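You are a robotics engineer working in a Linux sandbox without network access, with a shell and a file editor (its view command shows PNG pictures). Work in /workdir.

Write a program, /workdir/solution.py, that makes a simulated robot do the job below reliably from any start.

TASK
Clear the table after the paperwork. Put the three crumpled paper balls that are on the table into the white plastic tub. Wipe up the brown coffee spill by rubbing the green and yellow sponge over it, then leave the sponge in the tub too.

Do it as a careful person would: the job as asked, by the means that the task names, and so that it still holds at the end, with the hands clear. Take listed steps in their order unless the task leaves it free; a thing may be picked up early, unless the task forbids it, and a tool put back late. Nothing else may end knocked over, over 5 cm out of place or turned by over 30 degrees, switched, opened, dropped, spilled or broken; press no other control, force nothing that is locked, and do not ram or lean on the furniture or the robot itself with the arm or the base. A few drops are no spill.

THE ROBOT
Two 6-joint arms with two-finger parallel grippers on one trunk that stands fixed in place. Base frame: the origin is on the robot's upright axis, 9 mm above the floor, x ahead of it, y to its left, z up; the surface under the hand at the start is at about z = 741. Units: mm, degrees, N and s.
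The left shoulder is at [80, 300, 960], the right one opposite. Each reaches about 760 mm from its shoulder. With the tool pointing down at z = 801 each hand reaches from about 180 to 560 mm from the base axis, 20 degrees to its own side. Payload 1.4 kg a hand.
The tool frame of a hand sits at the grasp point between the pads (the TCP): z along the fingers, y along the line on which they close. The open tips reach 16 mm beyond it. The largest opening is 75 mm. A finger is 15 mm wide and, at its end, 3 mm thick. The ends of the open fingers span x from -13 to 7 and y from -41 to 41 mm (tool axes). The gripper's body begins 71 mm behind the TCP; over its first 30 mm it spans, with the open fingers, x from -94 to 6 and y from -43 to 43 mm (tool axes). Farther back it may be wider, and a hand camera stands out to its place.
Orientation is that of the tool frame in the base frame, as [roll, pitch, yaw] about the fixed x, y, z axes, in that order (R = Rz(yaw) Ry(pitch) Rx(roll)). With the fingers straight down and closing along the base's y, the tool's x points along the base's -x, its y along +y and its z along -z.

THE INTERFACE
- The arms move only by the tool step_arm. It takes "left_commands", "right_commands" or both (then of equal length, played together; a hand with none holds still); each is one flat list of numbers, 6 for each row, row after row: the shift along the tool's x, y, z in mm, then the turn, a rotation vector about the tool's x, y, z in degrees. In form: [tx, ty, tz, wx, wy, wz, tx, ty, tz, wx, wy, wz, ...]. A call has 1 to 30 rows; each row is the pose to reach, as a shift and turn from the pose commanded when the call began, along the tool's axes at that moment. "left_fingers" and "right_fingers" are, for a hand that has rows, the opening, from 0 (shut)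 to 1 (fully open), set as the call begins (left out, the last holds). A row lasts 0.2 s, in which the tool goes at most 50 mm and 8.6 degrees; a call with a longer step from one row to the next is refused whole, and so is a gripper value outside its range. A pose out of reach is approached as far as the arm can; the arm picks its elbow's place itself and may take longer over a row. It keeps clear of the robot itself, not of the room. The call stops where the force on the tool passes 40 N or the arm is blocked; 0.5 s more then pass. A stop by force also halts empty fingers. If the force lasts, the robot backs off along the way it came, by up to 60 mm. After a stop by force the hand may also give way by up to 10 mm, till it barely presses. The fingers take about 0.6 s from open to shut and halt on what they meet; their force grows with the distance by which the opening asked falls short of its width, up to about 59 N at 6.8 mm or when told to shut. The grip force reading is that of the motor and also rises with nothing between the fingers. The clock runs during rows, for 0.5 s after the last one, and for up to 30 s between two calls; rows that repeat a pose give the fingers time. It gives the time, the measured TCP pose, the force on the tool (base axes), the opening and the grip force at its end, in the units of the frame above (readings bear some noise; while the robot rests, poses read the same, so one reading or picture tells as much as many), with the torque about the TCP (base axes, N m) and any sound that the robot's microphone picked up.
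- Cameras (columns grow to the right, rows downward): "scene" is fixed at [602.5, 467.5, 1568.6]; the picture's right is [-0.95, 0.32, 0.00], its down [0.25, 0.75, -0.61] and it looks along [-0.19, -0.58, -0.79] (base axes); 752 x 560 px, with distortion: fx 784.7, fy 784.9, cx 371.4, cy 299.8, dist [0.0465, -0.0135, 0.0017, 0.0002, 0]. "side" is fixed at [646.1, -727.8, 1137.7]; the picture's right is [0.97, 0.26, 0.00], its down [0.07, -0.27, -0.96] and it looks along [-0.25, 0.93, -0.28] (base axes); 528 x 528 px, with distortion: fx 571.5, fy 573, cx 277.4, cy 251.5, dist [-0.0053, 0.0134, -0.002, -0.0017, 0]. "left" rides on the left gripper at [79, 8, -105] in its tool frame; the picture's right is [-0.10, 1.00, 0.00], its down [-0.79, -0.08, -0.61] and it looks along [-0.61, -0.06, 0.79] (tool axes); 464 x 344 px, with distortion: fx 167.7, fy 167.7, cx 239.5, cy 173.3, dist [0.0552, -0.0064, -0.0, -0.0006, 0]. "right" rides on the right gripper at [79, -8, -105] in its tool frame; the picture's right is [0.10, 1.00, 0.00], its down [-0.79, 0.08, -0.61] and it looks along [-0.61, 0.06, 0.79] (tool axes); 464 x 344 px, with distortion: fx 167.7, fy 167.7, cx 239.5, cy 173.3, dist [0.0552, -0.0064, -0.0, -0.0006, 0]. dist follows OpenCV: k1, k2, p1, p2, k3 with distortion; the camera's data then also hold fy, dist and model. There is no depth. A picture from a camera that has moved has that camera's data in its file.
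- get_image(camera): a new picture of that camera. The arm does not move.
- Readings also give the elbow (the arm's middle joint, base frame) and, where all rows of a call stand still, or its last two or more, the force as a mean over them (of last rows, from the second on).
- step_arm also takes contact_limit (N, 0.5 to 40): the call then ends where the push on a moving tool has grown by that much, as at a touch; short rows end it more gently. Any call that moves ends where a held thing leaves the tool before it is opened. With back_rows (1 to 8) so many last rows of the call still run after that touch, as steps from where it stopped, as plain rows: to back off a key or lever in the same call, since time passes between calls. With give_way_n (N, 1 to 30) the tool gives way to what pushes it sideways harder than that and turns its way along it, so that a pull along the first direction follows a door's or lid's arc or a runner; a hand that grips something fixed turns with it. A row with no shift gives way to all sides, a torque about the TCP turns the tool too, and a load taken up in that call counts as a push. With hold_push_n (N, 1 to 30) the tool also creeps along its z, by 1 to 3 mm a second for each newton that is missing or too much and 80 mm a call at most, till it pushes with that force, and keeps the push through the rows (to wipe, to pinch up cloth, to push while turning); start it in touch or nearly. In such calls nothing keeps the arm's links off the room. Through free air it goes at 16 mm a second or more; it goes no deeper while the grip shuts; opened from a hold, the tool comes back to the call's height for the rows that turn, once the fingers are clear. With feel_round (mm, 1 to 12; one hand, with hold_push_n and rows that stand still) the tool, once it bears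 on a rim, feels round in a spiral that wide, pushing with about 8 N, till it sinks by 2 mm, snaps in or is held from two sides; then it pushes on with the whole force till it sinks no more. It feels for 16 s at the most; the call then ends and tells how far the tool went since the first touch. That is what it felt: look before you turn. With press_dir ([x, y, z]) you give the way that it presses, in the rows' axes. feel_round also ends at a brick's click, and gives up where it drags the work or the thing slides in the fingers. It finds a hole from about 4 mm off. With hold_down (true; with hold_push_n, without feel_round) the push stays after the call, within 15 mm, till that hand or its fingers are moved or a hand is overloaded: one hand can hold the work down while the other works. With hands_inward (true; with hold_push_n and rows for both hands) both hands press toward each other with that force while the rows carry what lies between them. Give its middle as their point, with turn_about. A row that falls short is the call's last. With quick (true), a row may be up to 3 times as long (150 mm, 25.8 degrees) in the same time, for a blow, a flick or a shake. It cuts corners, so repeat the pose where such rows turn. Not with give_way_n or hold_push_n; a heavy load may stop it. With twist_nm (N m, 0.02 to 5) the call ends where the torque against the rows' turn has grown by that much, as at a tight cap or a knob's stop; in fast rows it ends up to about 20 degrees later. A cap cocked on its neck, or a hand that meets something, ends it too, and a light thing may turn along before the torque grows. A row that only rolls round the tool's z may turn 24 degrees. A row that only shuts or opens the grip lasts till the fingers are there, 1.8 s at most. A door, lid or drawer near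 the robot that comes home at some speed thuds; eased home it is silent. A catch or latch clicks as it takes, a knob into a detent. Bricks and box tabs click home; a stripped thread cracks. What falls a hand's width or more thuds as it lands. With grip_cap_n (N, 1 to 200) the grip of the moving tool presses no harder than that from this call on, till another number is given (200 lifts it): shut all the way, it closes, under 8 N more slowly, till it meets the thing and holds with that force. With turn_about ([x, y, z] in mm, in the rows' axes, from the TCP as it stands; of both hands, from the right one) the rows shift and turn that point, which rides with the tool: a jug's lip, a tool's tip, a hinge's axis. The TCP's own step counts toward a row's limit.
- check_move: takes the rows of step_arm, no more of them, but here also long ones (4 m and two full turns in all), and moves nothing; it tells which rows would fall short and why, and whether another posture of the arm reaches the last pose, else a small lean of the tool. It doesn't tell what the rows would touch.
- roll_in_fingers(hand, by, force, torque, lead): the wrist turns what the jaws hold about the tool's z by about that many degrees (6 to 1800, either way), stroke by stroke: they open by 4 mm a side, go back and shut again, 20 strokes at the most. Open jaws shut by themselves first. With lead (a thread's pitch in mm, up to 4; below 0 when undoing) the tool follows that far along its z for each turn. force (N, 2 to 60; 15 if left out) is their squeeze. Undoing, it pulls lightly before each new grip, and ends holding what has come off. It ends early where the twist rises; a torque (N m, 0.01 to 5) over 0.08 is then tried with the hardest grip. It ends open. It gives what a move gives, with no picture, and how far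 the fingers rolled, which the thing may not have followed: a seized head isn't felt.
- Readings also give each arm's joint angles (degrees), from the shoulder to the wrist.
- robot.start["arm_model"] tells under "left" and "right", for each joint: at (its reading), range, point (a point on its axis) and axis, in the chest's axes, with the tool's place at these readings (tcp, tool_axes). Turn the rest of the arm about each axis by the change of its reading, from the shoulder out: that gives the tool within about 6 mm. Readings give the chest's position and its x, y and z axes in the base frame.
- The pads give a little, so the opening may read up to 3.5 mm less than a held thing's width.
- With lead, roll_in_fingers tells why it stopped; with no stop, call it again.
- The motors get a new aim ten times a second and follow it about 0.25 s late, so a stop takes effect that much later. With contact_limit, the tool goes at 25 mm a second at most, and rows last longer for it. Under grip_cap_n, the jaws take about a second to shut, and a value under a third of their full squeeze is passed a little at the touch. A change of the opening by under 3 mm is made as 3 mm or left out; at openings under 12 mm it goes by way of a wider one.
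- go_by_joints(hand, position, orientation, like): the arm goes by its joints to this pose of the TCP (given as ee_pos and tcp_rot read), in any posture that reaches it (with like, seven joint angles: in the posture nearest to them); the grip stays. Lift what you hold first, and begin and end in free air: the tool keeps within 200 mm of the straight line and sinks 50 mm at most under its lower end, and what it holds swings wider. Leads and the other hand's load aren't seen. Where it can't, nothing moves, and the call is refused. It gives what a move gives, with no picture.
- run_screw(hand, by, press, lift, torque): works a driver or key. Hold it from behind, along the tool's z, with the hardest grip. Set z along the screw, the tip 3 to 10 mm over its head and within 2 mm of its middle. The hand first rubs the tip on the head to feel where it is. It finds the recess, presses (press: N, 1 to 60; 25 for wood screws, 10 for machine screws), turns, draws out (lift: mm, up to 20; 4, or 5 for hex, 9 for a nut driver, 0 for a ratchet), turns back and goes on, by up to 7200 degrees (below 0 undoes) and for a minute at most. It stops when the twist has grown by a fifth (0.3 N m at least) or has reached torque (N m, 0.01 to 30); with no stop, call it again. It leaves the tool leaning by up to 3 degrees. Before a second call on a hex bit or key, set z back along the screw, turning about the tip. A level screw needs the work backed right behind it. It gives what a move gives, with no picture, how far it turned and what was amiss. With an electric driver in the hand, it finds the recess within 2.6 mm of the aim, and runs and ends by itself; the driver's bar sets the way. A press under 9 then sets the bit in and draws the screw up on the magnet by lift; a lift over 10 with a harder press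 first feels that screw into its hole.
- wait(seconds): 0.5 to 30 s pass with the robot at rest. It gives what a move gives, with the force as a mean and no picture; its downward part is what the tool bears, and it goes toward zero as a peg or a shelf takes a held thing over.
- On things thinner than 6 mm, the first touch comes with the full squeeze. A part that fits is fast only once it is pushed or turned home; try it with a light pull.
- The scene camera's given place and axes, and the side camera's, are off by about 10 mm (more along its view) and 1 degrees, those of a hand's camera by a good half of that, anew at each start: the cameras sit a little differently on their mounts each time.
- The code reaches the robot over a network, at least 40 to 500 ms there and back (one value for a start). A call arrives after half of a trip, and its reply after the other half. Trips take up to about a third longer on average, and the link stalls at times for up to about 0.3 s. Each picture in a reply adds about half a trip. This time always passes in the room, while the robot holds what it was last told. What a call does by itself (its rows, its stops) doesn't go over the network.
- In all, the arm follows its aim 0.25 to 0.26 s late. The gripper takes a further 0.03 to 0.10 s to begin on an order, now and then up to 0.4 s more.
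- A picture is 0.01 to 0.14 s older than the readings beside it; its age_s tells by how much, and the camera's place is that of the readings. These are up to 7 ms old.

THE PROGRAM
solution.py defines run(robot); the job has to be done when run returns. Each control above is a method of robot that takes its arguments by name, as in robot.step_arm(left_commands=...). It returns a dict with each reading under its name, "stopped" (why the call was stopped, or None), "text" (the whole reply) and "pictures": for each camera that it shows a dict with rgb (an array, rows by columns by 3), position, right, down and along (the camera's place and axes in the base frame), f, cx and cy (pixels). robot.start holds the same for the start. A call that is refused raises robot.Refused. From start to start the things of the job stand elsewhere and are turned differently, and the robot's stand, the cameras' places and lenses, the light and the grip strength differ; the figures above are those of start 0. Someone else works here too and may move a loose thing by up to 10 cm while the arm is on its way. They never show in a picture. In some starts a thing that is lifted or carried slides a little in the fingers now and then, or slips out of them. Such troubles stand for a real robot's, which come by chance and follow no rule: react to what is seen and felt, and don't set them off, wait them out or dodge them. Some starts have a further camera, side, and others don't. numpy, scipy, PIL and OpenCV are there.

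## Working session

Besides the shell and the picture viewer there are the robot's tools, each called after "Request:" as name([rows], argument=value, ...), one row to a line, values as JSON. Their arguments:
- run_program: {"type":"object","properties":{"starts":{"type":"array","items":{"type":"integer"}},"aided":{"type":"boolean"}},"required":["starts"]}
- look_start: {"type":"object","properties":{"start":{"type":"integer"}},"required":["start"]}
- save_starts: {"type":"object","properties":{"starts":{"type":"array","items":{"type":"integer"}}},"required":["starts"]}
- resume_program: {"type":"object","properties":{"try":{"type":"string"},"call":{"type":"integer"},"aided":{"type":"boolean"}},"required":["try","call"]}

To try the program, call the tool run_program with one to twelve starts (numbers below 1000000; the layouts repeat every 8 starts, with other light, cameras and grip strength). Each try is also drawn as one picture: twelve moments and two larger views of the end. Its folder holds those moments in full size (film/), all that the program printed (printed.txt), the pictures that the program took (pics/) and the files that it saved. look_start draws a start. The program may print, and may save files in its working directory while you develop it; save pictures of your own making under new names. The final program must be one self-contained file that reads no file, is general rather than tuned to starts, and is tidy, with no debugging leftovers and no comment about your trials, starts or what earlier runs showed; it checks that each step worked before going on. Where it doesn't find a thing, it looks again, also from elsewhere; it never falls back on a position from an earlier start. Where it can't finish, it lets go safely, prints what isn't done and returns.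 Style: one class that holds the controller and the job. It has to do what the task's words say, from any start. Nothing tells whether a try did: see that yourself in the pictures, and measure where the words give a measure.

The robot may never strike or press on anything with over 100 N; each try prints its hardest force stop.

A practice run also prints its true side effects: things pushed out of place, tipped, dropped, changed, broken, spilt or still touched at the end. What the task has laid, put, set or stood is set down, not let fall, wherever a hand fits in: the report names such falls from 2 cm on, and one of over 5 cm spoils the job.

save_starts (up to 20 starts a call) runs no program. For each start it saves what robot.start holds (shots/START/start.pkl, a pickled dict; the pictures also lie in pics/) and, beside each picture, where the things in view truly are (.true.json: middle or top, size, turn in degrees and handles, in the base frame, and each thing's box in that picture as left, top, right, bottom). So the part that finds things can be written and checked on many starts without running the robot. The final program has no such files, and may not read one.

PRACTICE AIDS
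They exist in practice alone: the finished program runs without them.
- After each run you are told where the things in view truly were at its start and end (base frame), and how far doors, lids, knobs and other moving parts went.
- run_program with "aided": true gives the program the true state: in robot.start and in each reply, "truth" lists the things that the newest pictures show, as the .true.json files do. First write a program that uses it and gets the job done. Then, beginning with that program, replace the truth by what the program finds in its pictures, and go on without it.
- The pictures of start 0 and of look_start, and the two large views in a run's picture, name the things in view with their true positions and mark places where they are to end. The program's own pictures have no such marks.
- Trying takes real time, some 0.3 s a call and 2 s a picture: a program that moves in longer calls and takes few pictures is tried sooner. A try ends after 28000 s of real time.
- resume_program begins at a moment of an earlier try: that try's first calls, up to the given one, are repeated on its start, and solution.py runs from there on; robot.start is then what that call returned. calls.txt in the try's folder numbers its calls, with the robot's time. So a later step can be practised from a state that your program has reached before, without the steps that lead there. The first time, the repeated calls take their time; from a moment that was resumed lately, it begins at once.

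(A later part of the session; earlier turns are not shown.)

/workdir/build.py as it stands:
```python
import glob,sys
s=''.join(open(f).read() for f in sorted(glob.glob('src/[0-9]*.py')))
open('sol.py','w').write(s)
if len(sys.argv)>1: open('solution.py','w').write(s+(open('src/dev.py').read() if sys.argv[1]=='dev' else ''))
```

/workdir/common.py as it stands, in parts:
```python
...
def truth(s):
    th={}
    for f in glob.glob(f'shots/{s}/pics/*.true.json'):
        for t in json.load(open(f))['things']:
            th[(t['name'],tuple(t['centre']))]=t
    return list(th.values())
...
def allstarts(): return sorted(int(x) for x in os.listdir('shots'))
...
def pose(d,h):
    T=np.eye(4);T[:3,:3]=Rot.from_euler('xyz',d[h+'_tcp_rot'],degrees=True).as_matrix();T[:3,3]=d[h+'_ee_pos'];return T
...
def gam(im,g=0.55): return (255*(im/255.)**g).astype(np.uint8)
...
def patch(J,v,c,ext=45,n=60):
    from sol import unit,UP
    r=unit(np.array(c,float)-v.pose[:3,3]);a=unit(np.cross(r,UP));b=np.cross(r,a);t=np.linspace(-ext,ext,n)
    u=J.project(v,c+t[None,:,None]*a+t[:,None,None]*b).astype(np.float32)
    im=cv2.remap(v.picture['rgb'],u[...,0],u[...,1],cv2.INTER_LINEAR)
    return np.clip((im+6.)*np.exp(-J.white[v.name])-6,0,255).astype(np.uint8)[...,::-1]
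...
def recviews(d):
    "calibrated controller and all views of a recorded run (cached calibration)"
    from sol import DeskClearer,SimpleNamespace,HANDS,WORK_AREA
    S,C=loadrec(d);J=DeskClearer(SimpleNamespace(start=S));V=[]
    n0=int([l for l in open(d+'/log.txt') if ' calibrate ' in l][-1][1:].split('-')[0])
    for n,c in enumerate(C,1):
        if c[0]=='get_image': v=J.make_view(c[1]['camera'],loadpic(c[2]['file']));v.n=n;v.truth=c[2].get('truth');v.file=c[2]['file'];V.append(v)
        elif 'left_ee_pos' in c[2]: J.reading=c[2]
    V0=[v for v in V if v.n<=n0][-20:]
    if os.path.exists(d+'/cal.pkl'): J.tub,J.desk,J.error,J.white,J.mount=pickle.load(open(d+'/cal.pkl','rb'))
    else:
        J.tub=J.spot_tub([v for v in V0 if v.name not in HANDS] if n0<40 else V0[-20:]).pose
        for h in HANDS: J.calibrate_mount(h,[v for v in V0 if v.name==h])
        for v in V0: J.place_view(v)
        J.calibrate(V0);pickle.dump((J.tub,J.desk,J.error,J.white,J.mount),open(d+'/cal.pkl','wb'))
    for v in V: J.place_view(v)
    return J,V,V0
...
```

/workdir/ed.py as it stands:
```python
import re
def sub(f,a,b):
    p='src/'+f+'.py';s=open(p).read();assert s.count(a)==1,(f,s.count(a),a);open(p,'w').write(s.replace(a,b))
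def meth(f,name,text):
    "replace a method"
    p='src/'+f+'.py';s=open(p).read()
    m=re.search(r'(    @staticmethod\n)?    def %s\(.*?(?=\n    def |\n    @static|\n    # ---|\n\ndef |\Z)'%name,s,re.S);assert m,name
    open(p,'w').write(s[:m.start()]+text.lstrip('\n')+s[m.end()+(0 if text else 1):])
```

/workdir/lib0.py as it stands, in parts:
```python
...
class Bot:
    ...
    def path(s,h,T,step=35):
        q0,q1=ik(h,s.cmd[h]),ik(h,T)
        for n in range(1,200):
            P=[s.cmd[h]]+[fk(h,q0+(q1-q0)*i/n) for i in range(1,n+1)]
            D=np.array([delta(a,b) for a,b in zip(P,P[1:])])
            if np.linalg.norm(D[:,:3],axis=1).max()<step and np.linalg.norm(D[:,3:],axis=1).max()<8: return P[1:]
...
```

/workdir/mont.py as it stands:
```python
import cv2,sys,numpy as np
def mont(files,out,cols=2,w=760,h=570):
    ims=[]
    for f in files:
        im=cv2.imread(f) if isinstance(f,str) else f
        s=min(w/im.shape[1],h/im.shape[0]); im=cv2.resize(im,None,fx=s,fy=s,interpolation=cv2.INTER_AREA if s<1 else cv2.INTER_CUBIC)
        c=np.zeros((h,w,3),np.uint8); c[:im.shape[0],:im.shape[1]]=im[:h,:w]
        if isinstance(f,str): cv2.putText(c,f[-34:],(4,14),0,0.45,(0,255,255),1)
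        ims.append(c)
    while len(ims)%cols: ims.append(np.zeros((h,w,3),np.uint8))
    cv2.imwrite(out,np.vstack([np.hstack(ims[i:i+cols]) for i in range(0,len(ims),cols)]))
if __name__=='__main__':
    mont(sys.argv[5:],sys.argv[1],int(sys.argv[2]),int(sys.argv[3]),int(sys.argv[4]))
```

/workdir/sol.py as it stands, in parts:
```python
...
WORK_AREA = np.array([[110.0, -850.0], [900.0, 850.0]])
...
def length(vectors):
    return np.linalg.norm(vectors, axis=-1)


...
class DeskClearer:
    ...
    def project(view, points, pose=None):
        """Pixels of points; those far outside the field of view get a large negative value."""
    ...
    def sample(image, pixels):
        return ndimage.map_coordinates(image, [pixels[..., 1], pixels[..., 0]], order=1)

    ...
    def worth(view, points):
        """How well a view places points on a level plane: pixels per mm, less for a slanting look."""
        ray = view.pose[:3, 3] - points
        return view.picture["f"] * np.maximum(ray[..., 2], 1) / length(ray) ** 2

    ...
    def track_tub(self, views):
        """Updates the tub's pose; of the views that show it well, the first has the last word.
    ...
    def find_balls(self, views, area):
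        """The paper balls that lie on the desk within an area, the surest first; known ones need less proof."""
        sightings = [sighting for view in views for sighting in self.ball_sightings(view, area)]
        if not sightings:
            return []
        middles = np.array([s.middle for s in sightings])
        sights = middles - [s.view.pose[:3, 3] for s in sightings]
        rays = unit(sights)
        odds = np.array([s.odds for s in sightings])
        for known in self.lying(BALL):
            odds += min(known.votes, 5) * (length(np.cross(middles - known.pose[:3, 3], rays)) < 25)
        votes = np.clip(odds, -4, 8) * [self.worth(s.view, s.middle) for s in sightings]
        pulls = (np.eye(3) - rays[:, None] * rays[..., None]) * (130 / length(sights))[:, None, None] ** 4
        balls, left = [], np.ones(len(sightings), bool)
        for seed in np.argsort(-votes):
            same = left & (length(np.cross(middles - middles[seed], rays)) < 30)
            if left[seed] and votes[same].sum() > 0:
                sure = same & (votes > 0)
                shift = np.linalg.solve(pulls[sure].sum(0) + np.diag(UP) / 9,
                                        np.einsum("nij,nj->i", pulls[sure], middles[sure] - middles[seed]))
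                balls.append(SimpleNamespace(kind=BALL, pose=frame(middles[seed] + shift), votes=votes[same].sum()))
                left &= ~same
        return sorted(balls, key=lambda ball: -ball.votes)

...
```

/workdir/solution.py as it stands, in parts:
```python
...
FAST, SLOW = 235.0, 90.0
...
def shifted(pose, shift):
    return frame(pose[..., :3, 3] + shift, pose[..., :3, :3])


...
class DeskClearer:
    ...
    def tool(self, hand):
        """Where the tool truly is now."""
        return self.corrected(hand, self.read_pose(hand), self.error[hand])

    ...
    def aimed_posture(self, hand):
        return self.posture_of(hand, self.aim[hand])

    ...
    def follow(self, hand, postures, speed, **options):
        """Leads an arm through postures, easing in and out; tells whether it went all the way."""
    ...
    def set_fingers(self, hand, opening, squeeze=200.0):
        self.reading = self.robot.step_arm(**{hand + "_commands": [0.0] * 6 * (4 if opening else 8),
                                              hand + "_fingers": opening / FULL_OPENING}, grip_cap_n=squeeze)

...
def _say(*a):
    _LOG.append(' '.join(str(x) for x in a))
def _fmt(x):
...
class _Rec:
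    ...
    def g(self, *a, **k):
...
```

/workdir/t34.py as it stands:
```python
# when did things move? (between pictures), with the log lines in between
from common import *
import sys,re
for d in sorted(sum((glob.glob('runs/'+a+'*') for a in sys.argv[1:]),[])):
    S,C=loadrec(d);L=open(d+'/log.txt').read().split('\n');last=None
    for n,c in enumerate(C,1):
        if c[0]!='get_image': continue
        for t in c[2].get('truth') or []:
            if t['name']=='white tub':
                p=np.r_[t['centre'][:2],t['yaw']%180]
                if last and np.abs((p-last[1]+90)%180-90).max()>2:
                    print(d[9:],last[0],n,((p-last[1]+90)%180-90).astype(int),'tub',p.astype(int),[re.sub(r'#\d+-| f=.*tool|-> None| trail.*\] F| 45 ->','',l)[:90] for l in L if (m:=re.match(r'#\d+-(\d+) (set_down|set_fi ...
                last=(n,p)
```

Request:
run_program(starts=[34,10], aided=true)

```text
start 34: the program ran to its end; ended at 613 s after 245 calls; force stops 0; side effects: none; picture: runs/014_start34/film.png
truly, at the start (base frame, mm): paper ball middle [689.0, -131.0, 772.0], turned 120.0 degrees; white tub middle [513.0, 129.0, 802.0], turned -174.0 degrees; paper ball middle [728.0, 94.0, 773.0], turned -92.0 degrees; paper ball middle [734.0, 16.0, 772.0], turned -98.0 degrees; sponge middle [448.0, -162.0, 768.0]; loose job slip middle [594.0, 499.0, 753.0], its own corners [[554.0, 549.0, 752.0], [560.0, 444.0, 752.0], [634.0, 449.0, 752.0], [627.0, 554.0, 752.0]], 100% lying open; third printed page middle [490.0, -601.0, 752.0], its own corners [[581.0, -414.0, 752.0], [366.0, -434.0, 752.0], [399.0, -788.0, 756.0], [614.0, -768.0, 754.0]], 100% lying open; second printed page middle [493.0, -602.0, 753.0], its own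 corners [[586.0, -416.0, 753.0], [370.0, -434.0, 753.0], [400.0, -788.0, 756.0], [615.0, -771.0, 754.0]], 100% lying open; first printed page middle [492.0, -604.0, 753.0], its own corners [[584.0, -417.0, 753.0], [369.0, -436.0, 753.0], [400.0, -790.0, 757.0], [615.0, -772.0, 755.0]], 100% lying open; eraser middle [713.0, 215.0, 758.0], turned -154.0 degrees; stapler arm middle [770.0, -270.0, 792.0], turned to -0.0 degrees (shut 0.0, open 5.0); rubber stamp middle [566.0, 627.0, 791.0], turned -94.0 degrees; staple carrier middle [770.0, -271.0, 780.0], turned to -0.0 degrees (shut 0.0, open 10.0); staple magazine middle [769.0, -254.0, 776.0], slid to 0.0 (shut 0.0, open 60.0); stapler middle [770.0, -271.0, 760.0], turned -175.0 degrees; slip pad middle [696.0, 540.0, 756.0], turned -79.0 degrees
truly, at the end (base frame, mm): paper ball middle [557.0, 96.0, 775.0], turned 112.0 degrees; white tub middle [507.0, 125.0, 802.0], turned -178.0 degrees; paper ball middle [472.0, 153.0, 779.0], turned 165.0 degrees; paper ball middle [461.0, 98.0, 775.0], turned -65.0 degrees; sponge middle [554.0, 143.0, 788.0]
truly, parts that move: stapler arm turns from 0 (shut) to 5 (open) degrees: -0 at the start, -0 to -0 on the way, -0 at the end; staple carrier turns from 0 (shut) to 10 (open) degrees: -0 at the start, -0 to -0 on the way, -0 at the end; staple magazine slides from 0 (shut) to 60 (open) mm: 0 at the start, 0 to 0 on the way, 0 at the end; punch lever turns from 0 (shut) to 17 (open) degrees: -0 at the start, -0 to -0 on the way, -0 at the end; punch pins slides from 0 (shut) to 9 (open) mm: -0 at the start, -0 to -0 on the way, -0 at the end
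The desk is cleared.
calls 245 cpu 79

start 10: the program ran to its end; ended at 485 s after 189 calls; force stops 0; side effects: none; picture: runs/014_start10/film.png
truly, at the start (base frame, mm): paper ball middle [590.0, -141.0, 774.0], turned 120.0 degrees; white tub middle [413.0, 119.0, 804.0], turned -174.0 degrees; paper ball middle [628.0, 84.0, 775.0], turned -92.0 degrees; paper ball middle [634.0, 6.0, 774.0], turned -98.0 degrees; sponge middle [349.0, -172.0, 770.0]; loose job slip middle [494.0, 489.0, 754.0], its own corners [[454.0, 539.0, 754.0], [461.0, 434.0, 754.0], [535.0, 439.0, 754.0], [528.0, 544.0, 754.0]], 100% lying open; eraser middle [613.0, 205.0, 760.0], turned -154.0 degrees; stapler arm middle [671.0, -280.0, 794.0], turned to -0.0 degrees (shut 0.0, open 5.0); staple carrier middle [671.0, -281.0, 782.0], turned to -0.0 degrees (shut 0.0, open 10.0); staple magazine middle [669.0, -264.0, 778.0], slid to 0.0 (shut 0.0, open 60.0); stapler middle [671.0, -281.0, 762.0], turned -175.0 degrees; slip pad middle [596.0, 530.0, 758.0], turned -79.0 degrees; third printed page middle [391.0, -611.0, 754.0], its own corners [[482.0, -424.0, 754.0], [267.0, -444.0, 754.0], [300.0, -798.0, 757.0], [515.0, -778.0, 755.0]], 100% lying open; second printed page middle [393.0, -612.0, 754.0], its own corners [[486.0, -426.0, 754.0], [271.0, -444.0, 754.0], [300.0, -798.0, 758.0], [515.0, -781.0, 756.0]], 100% lying open; first printed page middle [392.0, -614.0, 755.0], its own corners [[484.0, -427.0, 755.0], [269.0, -446.0, 755.0], [300.0, -800.0, 758.0], [515.0, -782.0, 756.0]], 100% lying open; rubber stamp middle [466.0, 617.0, 793.0], turned -94.0 degrees
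truly, at the end (base frame, mm): paper ball middle [321.0, 115.0, 777.0], turned 75.0 degrees; white tub middle [408.0, 117.0, 804.0], turned -177.0 degrees; paper ball middle [386.0, 151.0, 778.0], turned -118.0 degrees; paper ball middle [385.0, 81.0, 777.0], turned -79.0 degrees; sponge middle [476.0, 121.0, 773.0]
truly, parts that move: stapler arm turns from 0 (shut) to 5 (open) degrees: -0 at the start, -0 to -0 on the way, -0 at the end; staple carrier turns from 0 (shut) to 10 (open) degrees: -0 at the start, -0 to -0 on the way, -0 at the end; staple magazine slides from 0 (shut) to 60 (open) mm: 0 at the start, 0 to 0 on the way, 0 at the end; punch lever turns from 0 (shut) to 17 (open) degrees: -0 at the start, -0 to -0 on the way, -0 at the end; punch pins slides from 0 (shut) to 9 (open) mm: -0 at the start, -0 to -0 on the way, -0 at the end
The desk is cleared.
calls 189 cpu 65
```

```bash
cd /workdir; python t34.py 014 | cut -c1-130; ./lg 014_start34 130 | grep 'fing [a-z]* 0\|pick_up.*False\|relay\|tub_shift\|slide' | cut -c1-110; ./lg 014_start10 130 | grep 'tub_shift\|slide'
```

```text
start10 90 99 [-65   7   0] tub [348 126   6] ['94 set_fingers left 0 18.0  w=11.9 (402 199 840|5 t10)[-0.1, 0.3, 1.8]']
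start10 177 186 [62 -9 -4] tub [408 117   3] ['181 set_fingers left 0 18.0  w=11.9 (336 207 842|6 t10)[0.7, 0.7, 3.0]']
start34 55 65 [-4 -3  0] tub [509 126   6] ['61 set_down (562 140 779|13 t55) B(555 142 783|13 t0) votes=5.0 ']
start34 66 75 [-60   7   1] tub [449 133   7] ['70 set_fingers left 0 18.0  w=10.4 (500 206 847|5 t20)[-2.8, 0.8, 1.3]']
start34 82 91 [-6  1  0] tub [443 134   7] ['87 set_fingers left 0 16.0  w=36.5 (730 97 780|-57 t60)[-3.3, 0.4, 0.6]']
start34 133 144 [ 4  6 -2] tub [447 140   5] ['139 set_down (411 132 788|94 t30) B(417 118 791|94 t0) votes=5.0 ']
start34 219 229 [-5 -4 -2] tub [440 136   2] ['225 set_down (495 163 794|19 t50) S(508 178 816|19 t0) votes=5.0 ']
start34 233 242 [ 67 -11   0] tub [507 125   2] ['237 set_fingers left 0 18.0  w=12.0 (433 216 840|1 t19)[-1.9, 0.0, 2.4]']
#47 fing right 0 16.0 w=38.6 f=11.1 tool (694 -118 777|26 t51) trail [-3 -1 -8] F[-2.7, -0.8, 1.3]
#61 plan_tub_shift [B(721 93 772) v8.2, B(720 12 772) v8.2] -> (429 134 847|5 t0) 
#70 fing left 0 18.0 w=10.4 f=24.7 tool (500 206 847|5 t20) trail [ 0 2 -4] F[-2.8, 0.8, 1.3]
#76 slide_tub (429 134 847|5 t0) -> None 
#87 fing left 0 16.0 w=36.5 f=10.0 tool (730 97 780|-57 t60) trail [ 0 2 -2] F[-3.3, 0.4, 0.6]
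#125 fing right 0 16.0 w=35.9 f=8.8 tool (730 22 796|64 t66) trail [ -3 -6 -18] F[9.6, 5.1, -0.1]
#139 plan_tub_shift [B(738 93 772) v7.3] -> None 
#153 fing left 0 16.0 w=0.0 f=14.8 tool (760 102 789|23 t64) trail [ -3 -3 -10] F[3.4, -0.9, 0.9]
#156 pick_up left B(738 93 772) v7.3 -> False None
#156 plan_tub_shift [B(751 92 772) v7.8] -> None 
#167 fing left 0 16.0 w=29.8 f=10.1 tool (754 84 786|22 t64) trail [ 2 -3 -5] F[-6.0, 2.8, 1.8]
#197 fing right 0 14.0 w=40.3 f=8.6 tool (456 -157 775|24 t31) trail [-3 -2 -6] F[-2.2, -0.4, 1.8]
#237 fing left 0 18.0 w=12.0 f=14.8 tool (433 216 840|1 t19) trail [ 2 1 -10] F[-1.9, 0.0, 2.4]
#243 slide_tub (509 130 847|5 t0) -> None 
#85 plan_tub_shift [B(624 82 774) v10.6] -> (332 126 849|5 t0) 
#100 slide_tub (332 126 849|5 t0) -> None 
#187 slide_tub (410 121 849|5 t0) -> None 
```

```bash
cd /workdir && cat > src/inject.py <<'E'

# ---- development: injected troubles
_N = {}
def _nth(key):
    _N[key] = _N.get(key, 0) + 1
    return _N[key]
def _slip(self):
    _say('INJECT slip', _fmt(self.tool(self.held.hand)))
    h, k = self.held.hand, self.held.kind
    self.set_fingers(h, 75.0); self.set_fingers(h, 0, k.squeeze)
def _before(name, g):
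    f = getattr(DeskClearer, name)
    def w(self, *a, **k):
        g(self, *a)
        return f(self, *a, **k)
    setattr(DeskClearer, name, w)
def _pick(self, hand, thing, purpose):
    n = _nth(('pick', thing.kind.count))
    if n == 1: thing.pose = shifted(thing.pose, [20, -92, 0]); _say('INJECT moved')
def _appr(self, hand, thing, purpose):
    if _nth(('appr', thing.kind.count)) == 2: thing.pose = shifted(thing.pose, [-50, -60, 0]); _say('INJECT moved late')
def _put(self):
    n = _nth(('put', self.held.kind.count))
    if n == 1: _slip(self)
    if n == 2:
        d = [20, 85, 0]
        self.tub, self.tub_home = shifted(self.tub, d), shifted(self.tub_home, d); _say('INJECT tub moved')
def _insp(self, poses):
    if _nth('rub') == 1:
        p = self.aimed_posture(self.held.hand)
        self.follow(self.held.hand, [p + [0, -8, 0, 0, 0, 0], p * [1, 1, 1, 1, 0, 0] + [0, -8, 0, -55, 0, 0]], SLOW); _slip(self)
        self.follow(self.held.hand, [p], SLOW)
_before('pick_up', _pick); _before('approach', _appr); _before('put_in_tub', _put); _before('rub', _insp)
E
python build.py dev; cat src/inject.py >> solution.py
```

```text
(no output)
```

Request:
run_program(starts=[13,18], aided=true)

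```text
start 13: the program ran to its end; ended at 730 s after 330 calls; force stops 0; side effects: none; picture: runs/015_start13/film.png
truly, at the start (base frame, mm): paper ball middle [585.0, -130.0, 767.0], turned -138.0 degrees; white tub middle [431.0, 111.0, 797.0], turned -177.0 degrees; paper ball middle [537.0, -21.0, 768.0], turned -110.0 degrees; paper ball middle [672.0, 120.0, 767.0], turned -175.0 degrees; sponge middle [342.0, -89.0, 763.0]; loose job slip middle [529.0, 477.0, 748.0], its own corners [[491.0, 528.0, 747.0], [493.0, 423.0, 747.0], [567.0, 425.0, 747.0], [565.0, 530.0, 747.0]], 100% lying open; stapler arm middle [669.0, -300.0, 787.0], turned to -0.0 degrees (shut 0.0, open 5.0); staple carrier middle [669.0, -301.0, 775.0], turned to -0.0 degrees (shut 0.0, open 10.0); staple magazine middle [668.0, -284.0, 771.0], slid to 0.0 (shut 0.0, open 60.0); eraser middle [634.0, 187.0, 753.0], turned -157.0 degrees; stapler middle [669.0, -301.0, 755.0], turned -177.0 degrees; rubber stamp middle [507.0, 606.0, 786.0], turned -97.0 degrees; slip pad middle [632.0, 512.0, 751.0], turned -82.0 degrees; third printed page middle [373.0, -618.0, 747.0], its own corners [[473.0, -435.0, 747.0], [258.0, -445.0, 747.0], [274.0, -800.0, 751.0], [489.0, -790.0, 749.0]], 100% lying open; second printed page middle [376.0, -619.0, 748.0], its own corners [[478.0, -437.0, 747.0], [262.0, -445.0, 747.0], [274.0, -800.0, 751.0], [490.0, -793.0, 749.0]], 100% lying open; first printed page middle [375.0, -620.0, 748.0], its own corners [[476.0, -438.0, 748.0], [260.0, -447.0, 748.0], [274.0, -802.0, 752.0], [490.0, -794.0, 750.0]], 100% lying open
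truly, at the end (base frame, mm): paper ball middle [347.0, 127.0, 771.0], turned -155.0 degrees; white tub middle [428.0, 133.0, 797.0], turned -178.0 degrees; paper ball middle [413.0, 104.0, 770.0], turned -117.0 degrees; paper ball middle [401.0, 167.0, 770.0], turned 176.0 degrees; sponge middle [496.0, 137.0, 766.0]
truly, parts that move: stapler arm turns from 0 (shut) to 5 (open) degrees: -0 at the start, -0 to -0 on the way, -0 at the end; staple carrier turns from 0 (shut) to 10 (open) degrees: -0 at the start, -0 to -0 on the way, -0 at the end; staple magazine slides from 0 (shut) to 60 (open) mm: 0 at the start, 0 to 0 on the way, 0 at the end; punch lever turns from 0 (shut) to 17 (open) degrees: -0 at the start, -0 to -0 on the way, -0 at the end; punch pins slides from 0 (shut) to 9 (open) mm: -0 at the start, -0 to -0 on the way, -0 at the end
The desk is cleared.
calls 330 cpu 69

start 18: the program ran to its end; ended at 772 s after 309 calls; force stops 0; side effects: none; picture: runs/015_start18/film.png
truly, at the start (base frame, mm): paper ball middle [530.0, -46.0, 769.0], turned 120.0 degrees; white tub middle [354.0, 214.0, 799.0], turned -174.0 degrees; paper ball middle [569.0, 178.0, 770.0], turned -92.0 degrees; paper ball middle [574.0, 101.0, 769.0], turned -98.0 degrees; sponge middle [289.0, -77.0, 765.0]; eraser middle [554.0, 299.0, 755.0], turned -154.0 degrees; stapler arm middle [611.0, -185.0, 789.0], turned to -0.0 degrees (shut 0.0, open 5.0); staple carrier middle [611.0, -186.0, 777.0], turned to -0.0 degrees (shut 0.0, open 10.0); third printed page middle [331.0, -516.0, 749.0], its own corners [[422.0, -329.0, 749.0], [207.0, -349.0, 749.0], [240.0, -703.0, 753.0], [455.0, -684.0, 751.0]], 100% lying open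; second printed page middle [333.0, -518.0, 750.0], its own corners [[427.0, -332.0, 750.0], [211.0, -349.0, 750.0], [240.0, -704.0, 753.0], [456.0, -686.0, 751.0]], 100% lying open; first printed page middle [333.0, -519.0, 750.0], its own corners [[425.0, -332.0, 750.0], [210.0, -351.0, 750.0], [240.0, -706.0, 754.0], [456.0, -687.0, 752.0]], 100% lying open; stapler middle [611.0, -186.0, 757.0], turned -175.0 degrees; staple magazine middle [609.0, -169.0, 773.0], slid to 0.0 (shut 0.0, open 60.0); cardboard tray middle [612.0, -462.0, 774.0], turned -174.0 degrees; loose job slip middle [435.0, 584.0, 750.0], its own corners [[394.0, 634.0, 749.0], [401.0, 529.0, 749.0], [475.0, 534.0, 749.0], [468.0, 639.0, 749.0]], 100% lying open; marker pen middle [710.0, 340.0, 758.0], turned -159.0 degrees
truly, at the end (base frame, mm): paper ball middle [270.0, 202.0, 773.0], turned 35.0 degrees; white tub middle [351.0, 213.0, 799.0], turned -174.0 degrees; paper ball middle [334.0, 178.0, 773.0], turned -39.0 degrees; paper ball middle [327.0, 244.0, 772.0], turned 179.0 degrees; sponge middle [407.0, 219.0, 768.0]; third printed page middle [331.0, -516.0, 749.0], its own corners [[422.0, -329.0, 749.0], [207.0, -349.0, 749.0], [240.0, -703.0, 753.0], [455.0, -684.0, 751.0]], 100% lying open; first printed page middle [333.0, -519.0, 750.0], its own corners [[425.0, -332.0, 750.0], [210.0, -351.0, 750.0], [240.0, -706.0, 754.0], [456.0, -687.0, 752.0]], 100% lying open; second printed page middle [333.0, -518.0, 750.0], its own corners [[427.0, -332.0, 750.0], [211.0, -349.0, 750.0], [240.0, -704.0, 753.0], [456.0, -686.0, 751.0]], 100% lying open
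truly, parts that move: stapler arm turns from 0 (shut) to 5 (open) degrees: -0 at the start, -0 to -0 on the way, -0 at the end; staple carrier turns from 0 (shut) to 10 (open) degrees: -0 at the start, -0 to -0 on the way, -0 at the end; staple magazine slides from 0 (shut) to 60 (open) mm: 0 at the start, 0 to 0 on the way, 0 at the end; punch lever turns from 0 (shut) to 17 (open) degrees: -0 at the start, -0 to -0 on the way, -0 at the end; punch pins slides from 0 (shut) to 9 (open) mm: -0 at the start, -0 to -0 on the way, -0 at the end
The desk is cleared.
calls 309 cpu 75
```

```bash
cd /workdir; for s in 13 18; do ./lg 015_start$s 120 | grep 'INJECT\|pick_up\|take_stock\|slide\|count_in\|coffee_left\|STOP\|thud\|set_down' | sed 's/take_stock.*None/stock/; s/ v[0-9.]*//g; s/pick_up [a-z]* /pick /; s/ [BS][lr]g.*//; s/set_down.*-> /down /; s/#[0-9]* //' | tr '\n' ';'; echo; done
```

```text
stock [B(527 -24 770), B(570 -125 769), B(663 119 769), S(336 -85 762|57 t0)][ 475 -20;INJECT moved;pick B(590 -217 769) -> False None;pick B(579 -128 769) -> True;INJECT slip (575 -127 896|38 t23); heard:thud;stock [B(518 -113 769), B(525 -27 769), B(663 112 769), S(335 -86 762|57 t0)][ 475 -202 ;INJECT moved late;pick B(518 -113 769) -> True;INJECT tub moved;down B(349 121 775|4 t0) ;pick B(525 -27 769) -> True;down B(406 83 776|78 t0) ;pick B(663 112 769) -> True;down B(406 146 781|-72 t0) ;count_in_tub kind3 -> 4 ;INJECT moved;pick S(355 -178 762|57 t0) -> False None;pick S(337 -86 762|57 t0) -> True;INJECT slip (452 -19 1129|37 t89); heard:thud;coffee_left [right, right] -> arr(683, 3) ;stock [S(539 11 762|13 t0)][ 475 -202 747];slide_tub (425 192 844|1 t0) -> None ;INJECT moved late;pick S(539 11 762|13 t0) -> True;coffee_left [right, right] -> arr(0, 3) ;INJECT slip (426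 -46 933|35 t4); heard:thud;stock [S(403 -64 762|23 t0)][ 475 -202 747];pick S(403 -64 762|23 t0) -> True;INJECT tub moved;down S(479 183 777|-78 t0) ;count_in_tub kind1 -> 1 ;slide_tub (425 132 844|3 t0) -> None ;
stock [B(570 177 766), B(521 -43 765), B(569 96 766), S(286 -72 760|24 t0)][416 -99 7;INJECT moved;pick B(589 4 766) -> False None;pick B(521 -43 765) -> True;INJECT slip (527 -38 888|-46 t38); heard:thud;stock [B(440 -2 767), B(569 175 767), B(565 92 766), S(285 -71 760|24 t0)][416 -99 745;INJECT moved late;pick B(440 -2 767) -> True;INJECT tub moved;down B(272 204 776) ;pick B(565 92 766) -> True;down B(329 244 775|-76 t0) ;pick B(569 175 767) -> True;down B(331 177 777|89 t0) ;count_in_tub kind3 -> 3 ;INJECT moved;pick S(305 -163 760|24 t0) -> False None;pick S(284 -73 760|24 t0) -> True;INJECT slip (453 57 1003|38 t52); heard:thud;coffee_left [right, right] -> arr(704, 3) ;stock [S(505 103 760|35 t0)][416 -99 745];INJECT moved late;pick S(505 103 760|35 t0) -> True;coffee_left [left, left] -> arr(6, 3) ;coffee_left [left, left] -> arr(0, 3) ;INJECT slip (483 47 921|-31 t19);stock [B(595 -815 767), S(450 58 760|139 t0)][416 -99 745];pick S(450 58 760|139 t0) -> True;INJECT tub moved;down S(407 220 772|-76 t0) ;count_in_tub kind1 -> 1 ;
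```

```bash
cd /workdir && python build.py dev; cat > t39.py <<'E'
# votes of true and false balls in every stock-taking of some runs
from common import *
from sol import *
from mont import mont
import sys,re
from multiprocessing import Pool
def f(d):
    J,V,V0=recviews(d);out=[];I=[]
    for k,n in enumerate(int(m[1]) for l in open(d+'/log.txt') if (m:=re.match(r'#\d+-(\d+) take_stock',l))):
        W=V0 if k==0 else [v for v in V if n-20<v.n<=n][-6-len(J.fixed_cameras):]
        J.tub_home=J.tub;J.track_tub(W[:2])
        B=[np.array(t['centre']) for v in W for t in v.truth or [] if t['name']=='paper ball'];o=[]
        for b in J.find_balls(W,WORK_AREA):
            c=b.pose[:3,3];ok=min(length(q-c) for q in B)<40
            o.append('%s%.1f'%('' if ok else 'FP%s:'%c[:2].astype(int),b.votes))
            if not ok:
                for v in sorted(W,key=lambda v:-J.worth(v,c)*J.sample(v.free,J.project(v,c[None]))[0])[:3]: I.append(gam(patch(J,v,c,80,80),.7))
        out.append(' '.join(o))
    return d[5:]+' '+' | '.join(out),I
D=sorted(sum((glob.glob('runs/'+a+'*') for a in sys.argv[1:]),[]))
with Pool(2) as p: R=p.map(f,D)
print('\n'.join(r[0] for r in R));I=sum((r[1] for r in R),[])
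if I: mont(I,'v/a.png',9,130,130)
E
python t39.py 012 013 014 015
```

```text
012_start200 20.4 15.6 11.9
012_start201 18.7 17.6 9.3
012_start202 14.8 14.6 13.2 FP[ 601 -837]:0.2 | 
012_start203 16.3 8.2 7.9
012_start204 9.4 8.2 4.5
012_start205 17.8 11.6 11.2
012_start206 20.7 14.2 13.4 FP[ 633 -804]:0.3
012_start207 12.4 11.9 11.0
013_start34 12.5 8.0 7.9
014_start10 12.8 10.6 10.1
014_start34 12.6 8.1 8.1 | 7.3 3.8
015_start13 12.2 11.8 7.1 | 8.2 4.0 1.2 |  | 
015_start18 17.4 14.8 13.1 | 10.3 6.9 6.4 FP[467 723]:0.1 |  | FP[ 594 -815]:0.1
```

View /workdir/v/a.png

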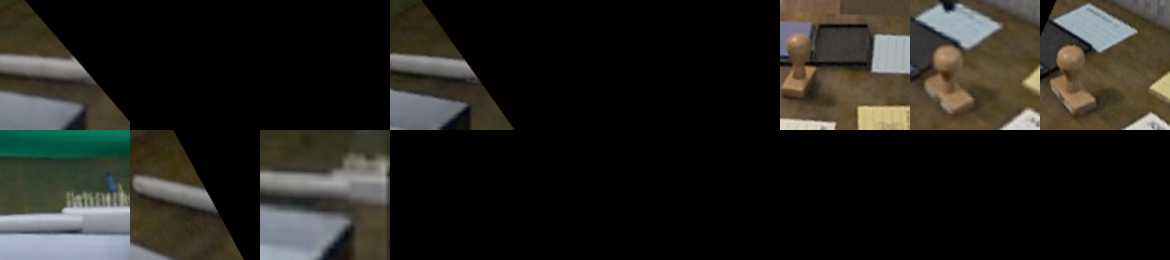

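```bash
cd /workdir && python - <<'E'
from ed import *
sub('4find','votes[same].sum() > 0:','votes[same].sum() > 0.6:')
E
python build.py dev
```

```text
(no output)
```

Request:
save_starts(starts=[1000,1001,1002,1003,1004,1005,1006,1007,1008,1009,1010,1011,1012,1013,1014,1015,1016,1017,1018,1019])

```text
shots/1000: start.pkl, pics/000_scene.true.json, pics/000_right.true.json, pics/000_left.true.json, pics/000_side.true.json
shots/1001: start.pkl, pics/000_scene.true.json, pics/000_right.true.json, pics/000_left.true.json, pics/000_side.true.json
shots/1002: start.pkl, pics/000_scene.true.json, pics/000_right.true.json, pics/000_left.true.json, pics/000_side.true.json
shots/1003: start.pkl, pics/000_scene.true.json, pics/000_right.true.json, pics/000_left.true.json, pics/000_side.true.json
shots/1004: start.pkl, pics/000_scene.true.json, pics/000_right.true.json, pics/000_left.true.json, pics/000_side.true.json
shots/1005: start.pkl, pics/000_scene.true.json, pics/000_right.true.json, pics/000_left.true.json, pics/000_side.true.json
shots/1006: start.pkl, pics/000_scene.true.json, pics/000_right.true.json, pics/000_left.true.json, pics/000_side.true.json
shots/1007: start.pkl, pics/000_scene.true.json, pics/000_right.true.json, pics/000_left.true.json, pics/000_side.true.json
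shots/1008: start.pkl, pics/000_scene.true.json, pics/000_right.true.json, pics/000_left.true.json, pics/000_side.true.json
shots/1009: start.pkl, pics/000_scene.true.json, pics/000_right.true.json, pics/000_left.true.json, pics/000_side.true.json
shots/1010: start.pkl, pics/000_scene.true.json, pics/000_right.true.json, pics/000_left.true.json, pics/000_side.true.json
shots/1011: start.pkl, pics/000_scene.true.json, pics/000_right.true.json, pics/000_left.true.json, pics/000_side.true.json
shots/1012: start.pkl, pics/000_scene.true.json, pics/000_right.true.json, pics/000_left.true.json, pics/000_side.true.json
shots/1013: start.pkl, pics/000_scene.true.json, pics/000_right.true.json, pics/000_left.true.json, pics/000_side.true.json
shots/1014: start.pkl, pics/000_scene.true.json, pics/000_right.true.json, pics/000_left.true.json, pics/000_side.true.json
shots/1015: start.pkl, pics/000_scene.true.json, pics/000_right.true.json, pics/000_left.true.json, pics/000_side.true.json
shots/1016: start.pkl, pics/000_scene.true.json, pics/000_right.true.json, pics/000_left.true.json, pics/000_side.true.json
shots/1017: start.pkl, pics/000_scene.true.json, pics/000_right.true.json, pics/000_left.true.json, pics/000_side.true.json
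shots/1018: start.pkl, pics/000_scene.true.json, pics/000_right.true.json, pics/000_left.true.json, pics/000_side.true.json
shots/1019: start.pkl, pics/000_scene.true.json, pics/000_right.true.json, pics/000_left.true.json, pics/000_side.true.json
```

```bash
cd /workdir && python - <<'E'
from common import *
G={}
for s in allstarts():
    t=[t for t in truth(s) if t['name']=='white tub'][0]
    G.setdefault((s%8,int(t['centre'][0]),int(t['centre'][1]),int(t['yaw'])),[]).append(s)
run={int(d.split('start')[1]) for d in glob.glob('runs/*start*') if os.path.exists(d+'/rec.pkl')}
for k in sorted(G): print(k,len(G[k]),G[k][-2:],'RUN' if run&set(G[k]) else '',end='; ')
E
```

```text
(0, 353, 157, -176) 5 [1000, 1016] ; (0, 406, 110, -176) 1 [32] ; (0, 460, 64, -176) 5 [48, 1008] RUN; (1, 402, 252, -173) 6 [49, 1017] ; (1, 462, -106, 142) 5 [1001, 1009] ; (2, 354, 214, -174) 5 [58, 1002] RUN; (2, 359, 164, -174) 2 [50, 1010] ; (2, 413, 119, -174) 3 [26, 1018] RUN; (2, 513, 129, -174) 1 [34] RUN; (3, 344, 187, -178) 1 [3] RUN; (3, 347, 87, -178) 5 [43, 51] ; (3, 395, 139, -178) 5 [1011, 1019] RUN; (4, 354, 159, -174) 1 [44] ; (4, 440, -201, 141) 8 [1004, 1012] RUN; (5, 333, 55, -177) 1 [5] ; (5, 378, 158, -177) 4 [1005, 1013] ; (5, 431, 111, -177) 4 [37, 45] RUN; (6, 433, 224, -177) 9 [1006, 1014] ; (7, 393, 151, -174) 9 [1007, 1015] RUN; 
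```

```bash
cd /workdir && python build.py && wc -l sol.py && awk 'length>120{print FILENAME": "FNR": "length": "$0}' src/[0-9]*.py; python -m pyflakes sol.py 2>&1 | head; python - <<'E'
import re,ast
s=open('/workdir/sol.py').read();t=ast.parse(s)
names=[n.name for n in ast.walk(t) if isinstance(n,ast.FunctionDef)]+re.findall(r'\b[A-Z][A-Z_]+\b',s)
print({n for n in names if len(re.findall(r'\b'+n+r'\b',s))<2})
E
```

```text
1368 sol.py
src/5plan.py: 89: 122:         return turn("z", heading) @ turn("x", lean) @ turn("y", -tilt) @ FINGERS_DOWN, (tilt / 45) ** 2 + (lean / 22) ** 2
python3.13: No module named pyflakes
{'TM_CCORR', '__init__', 'BFGS'}
```

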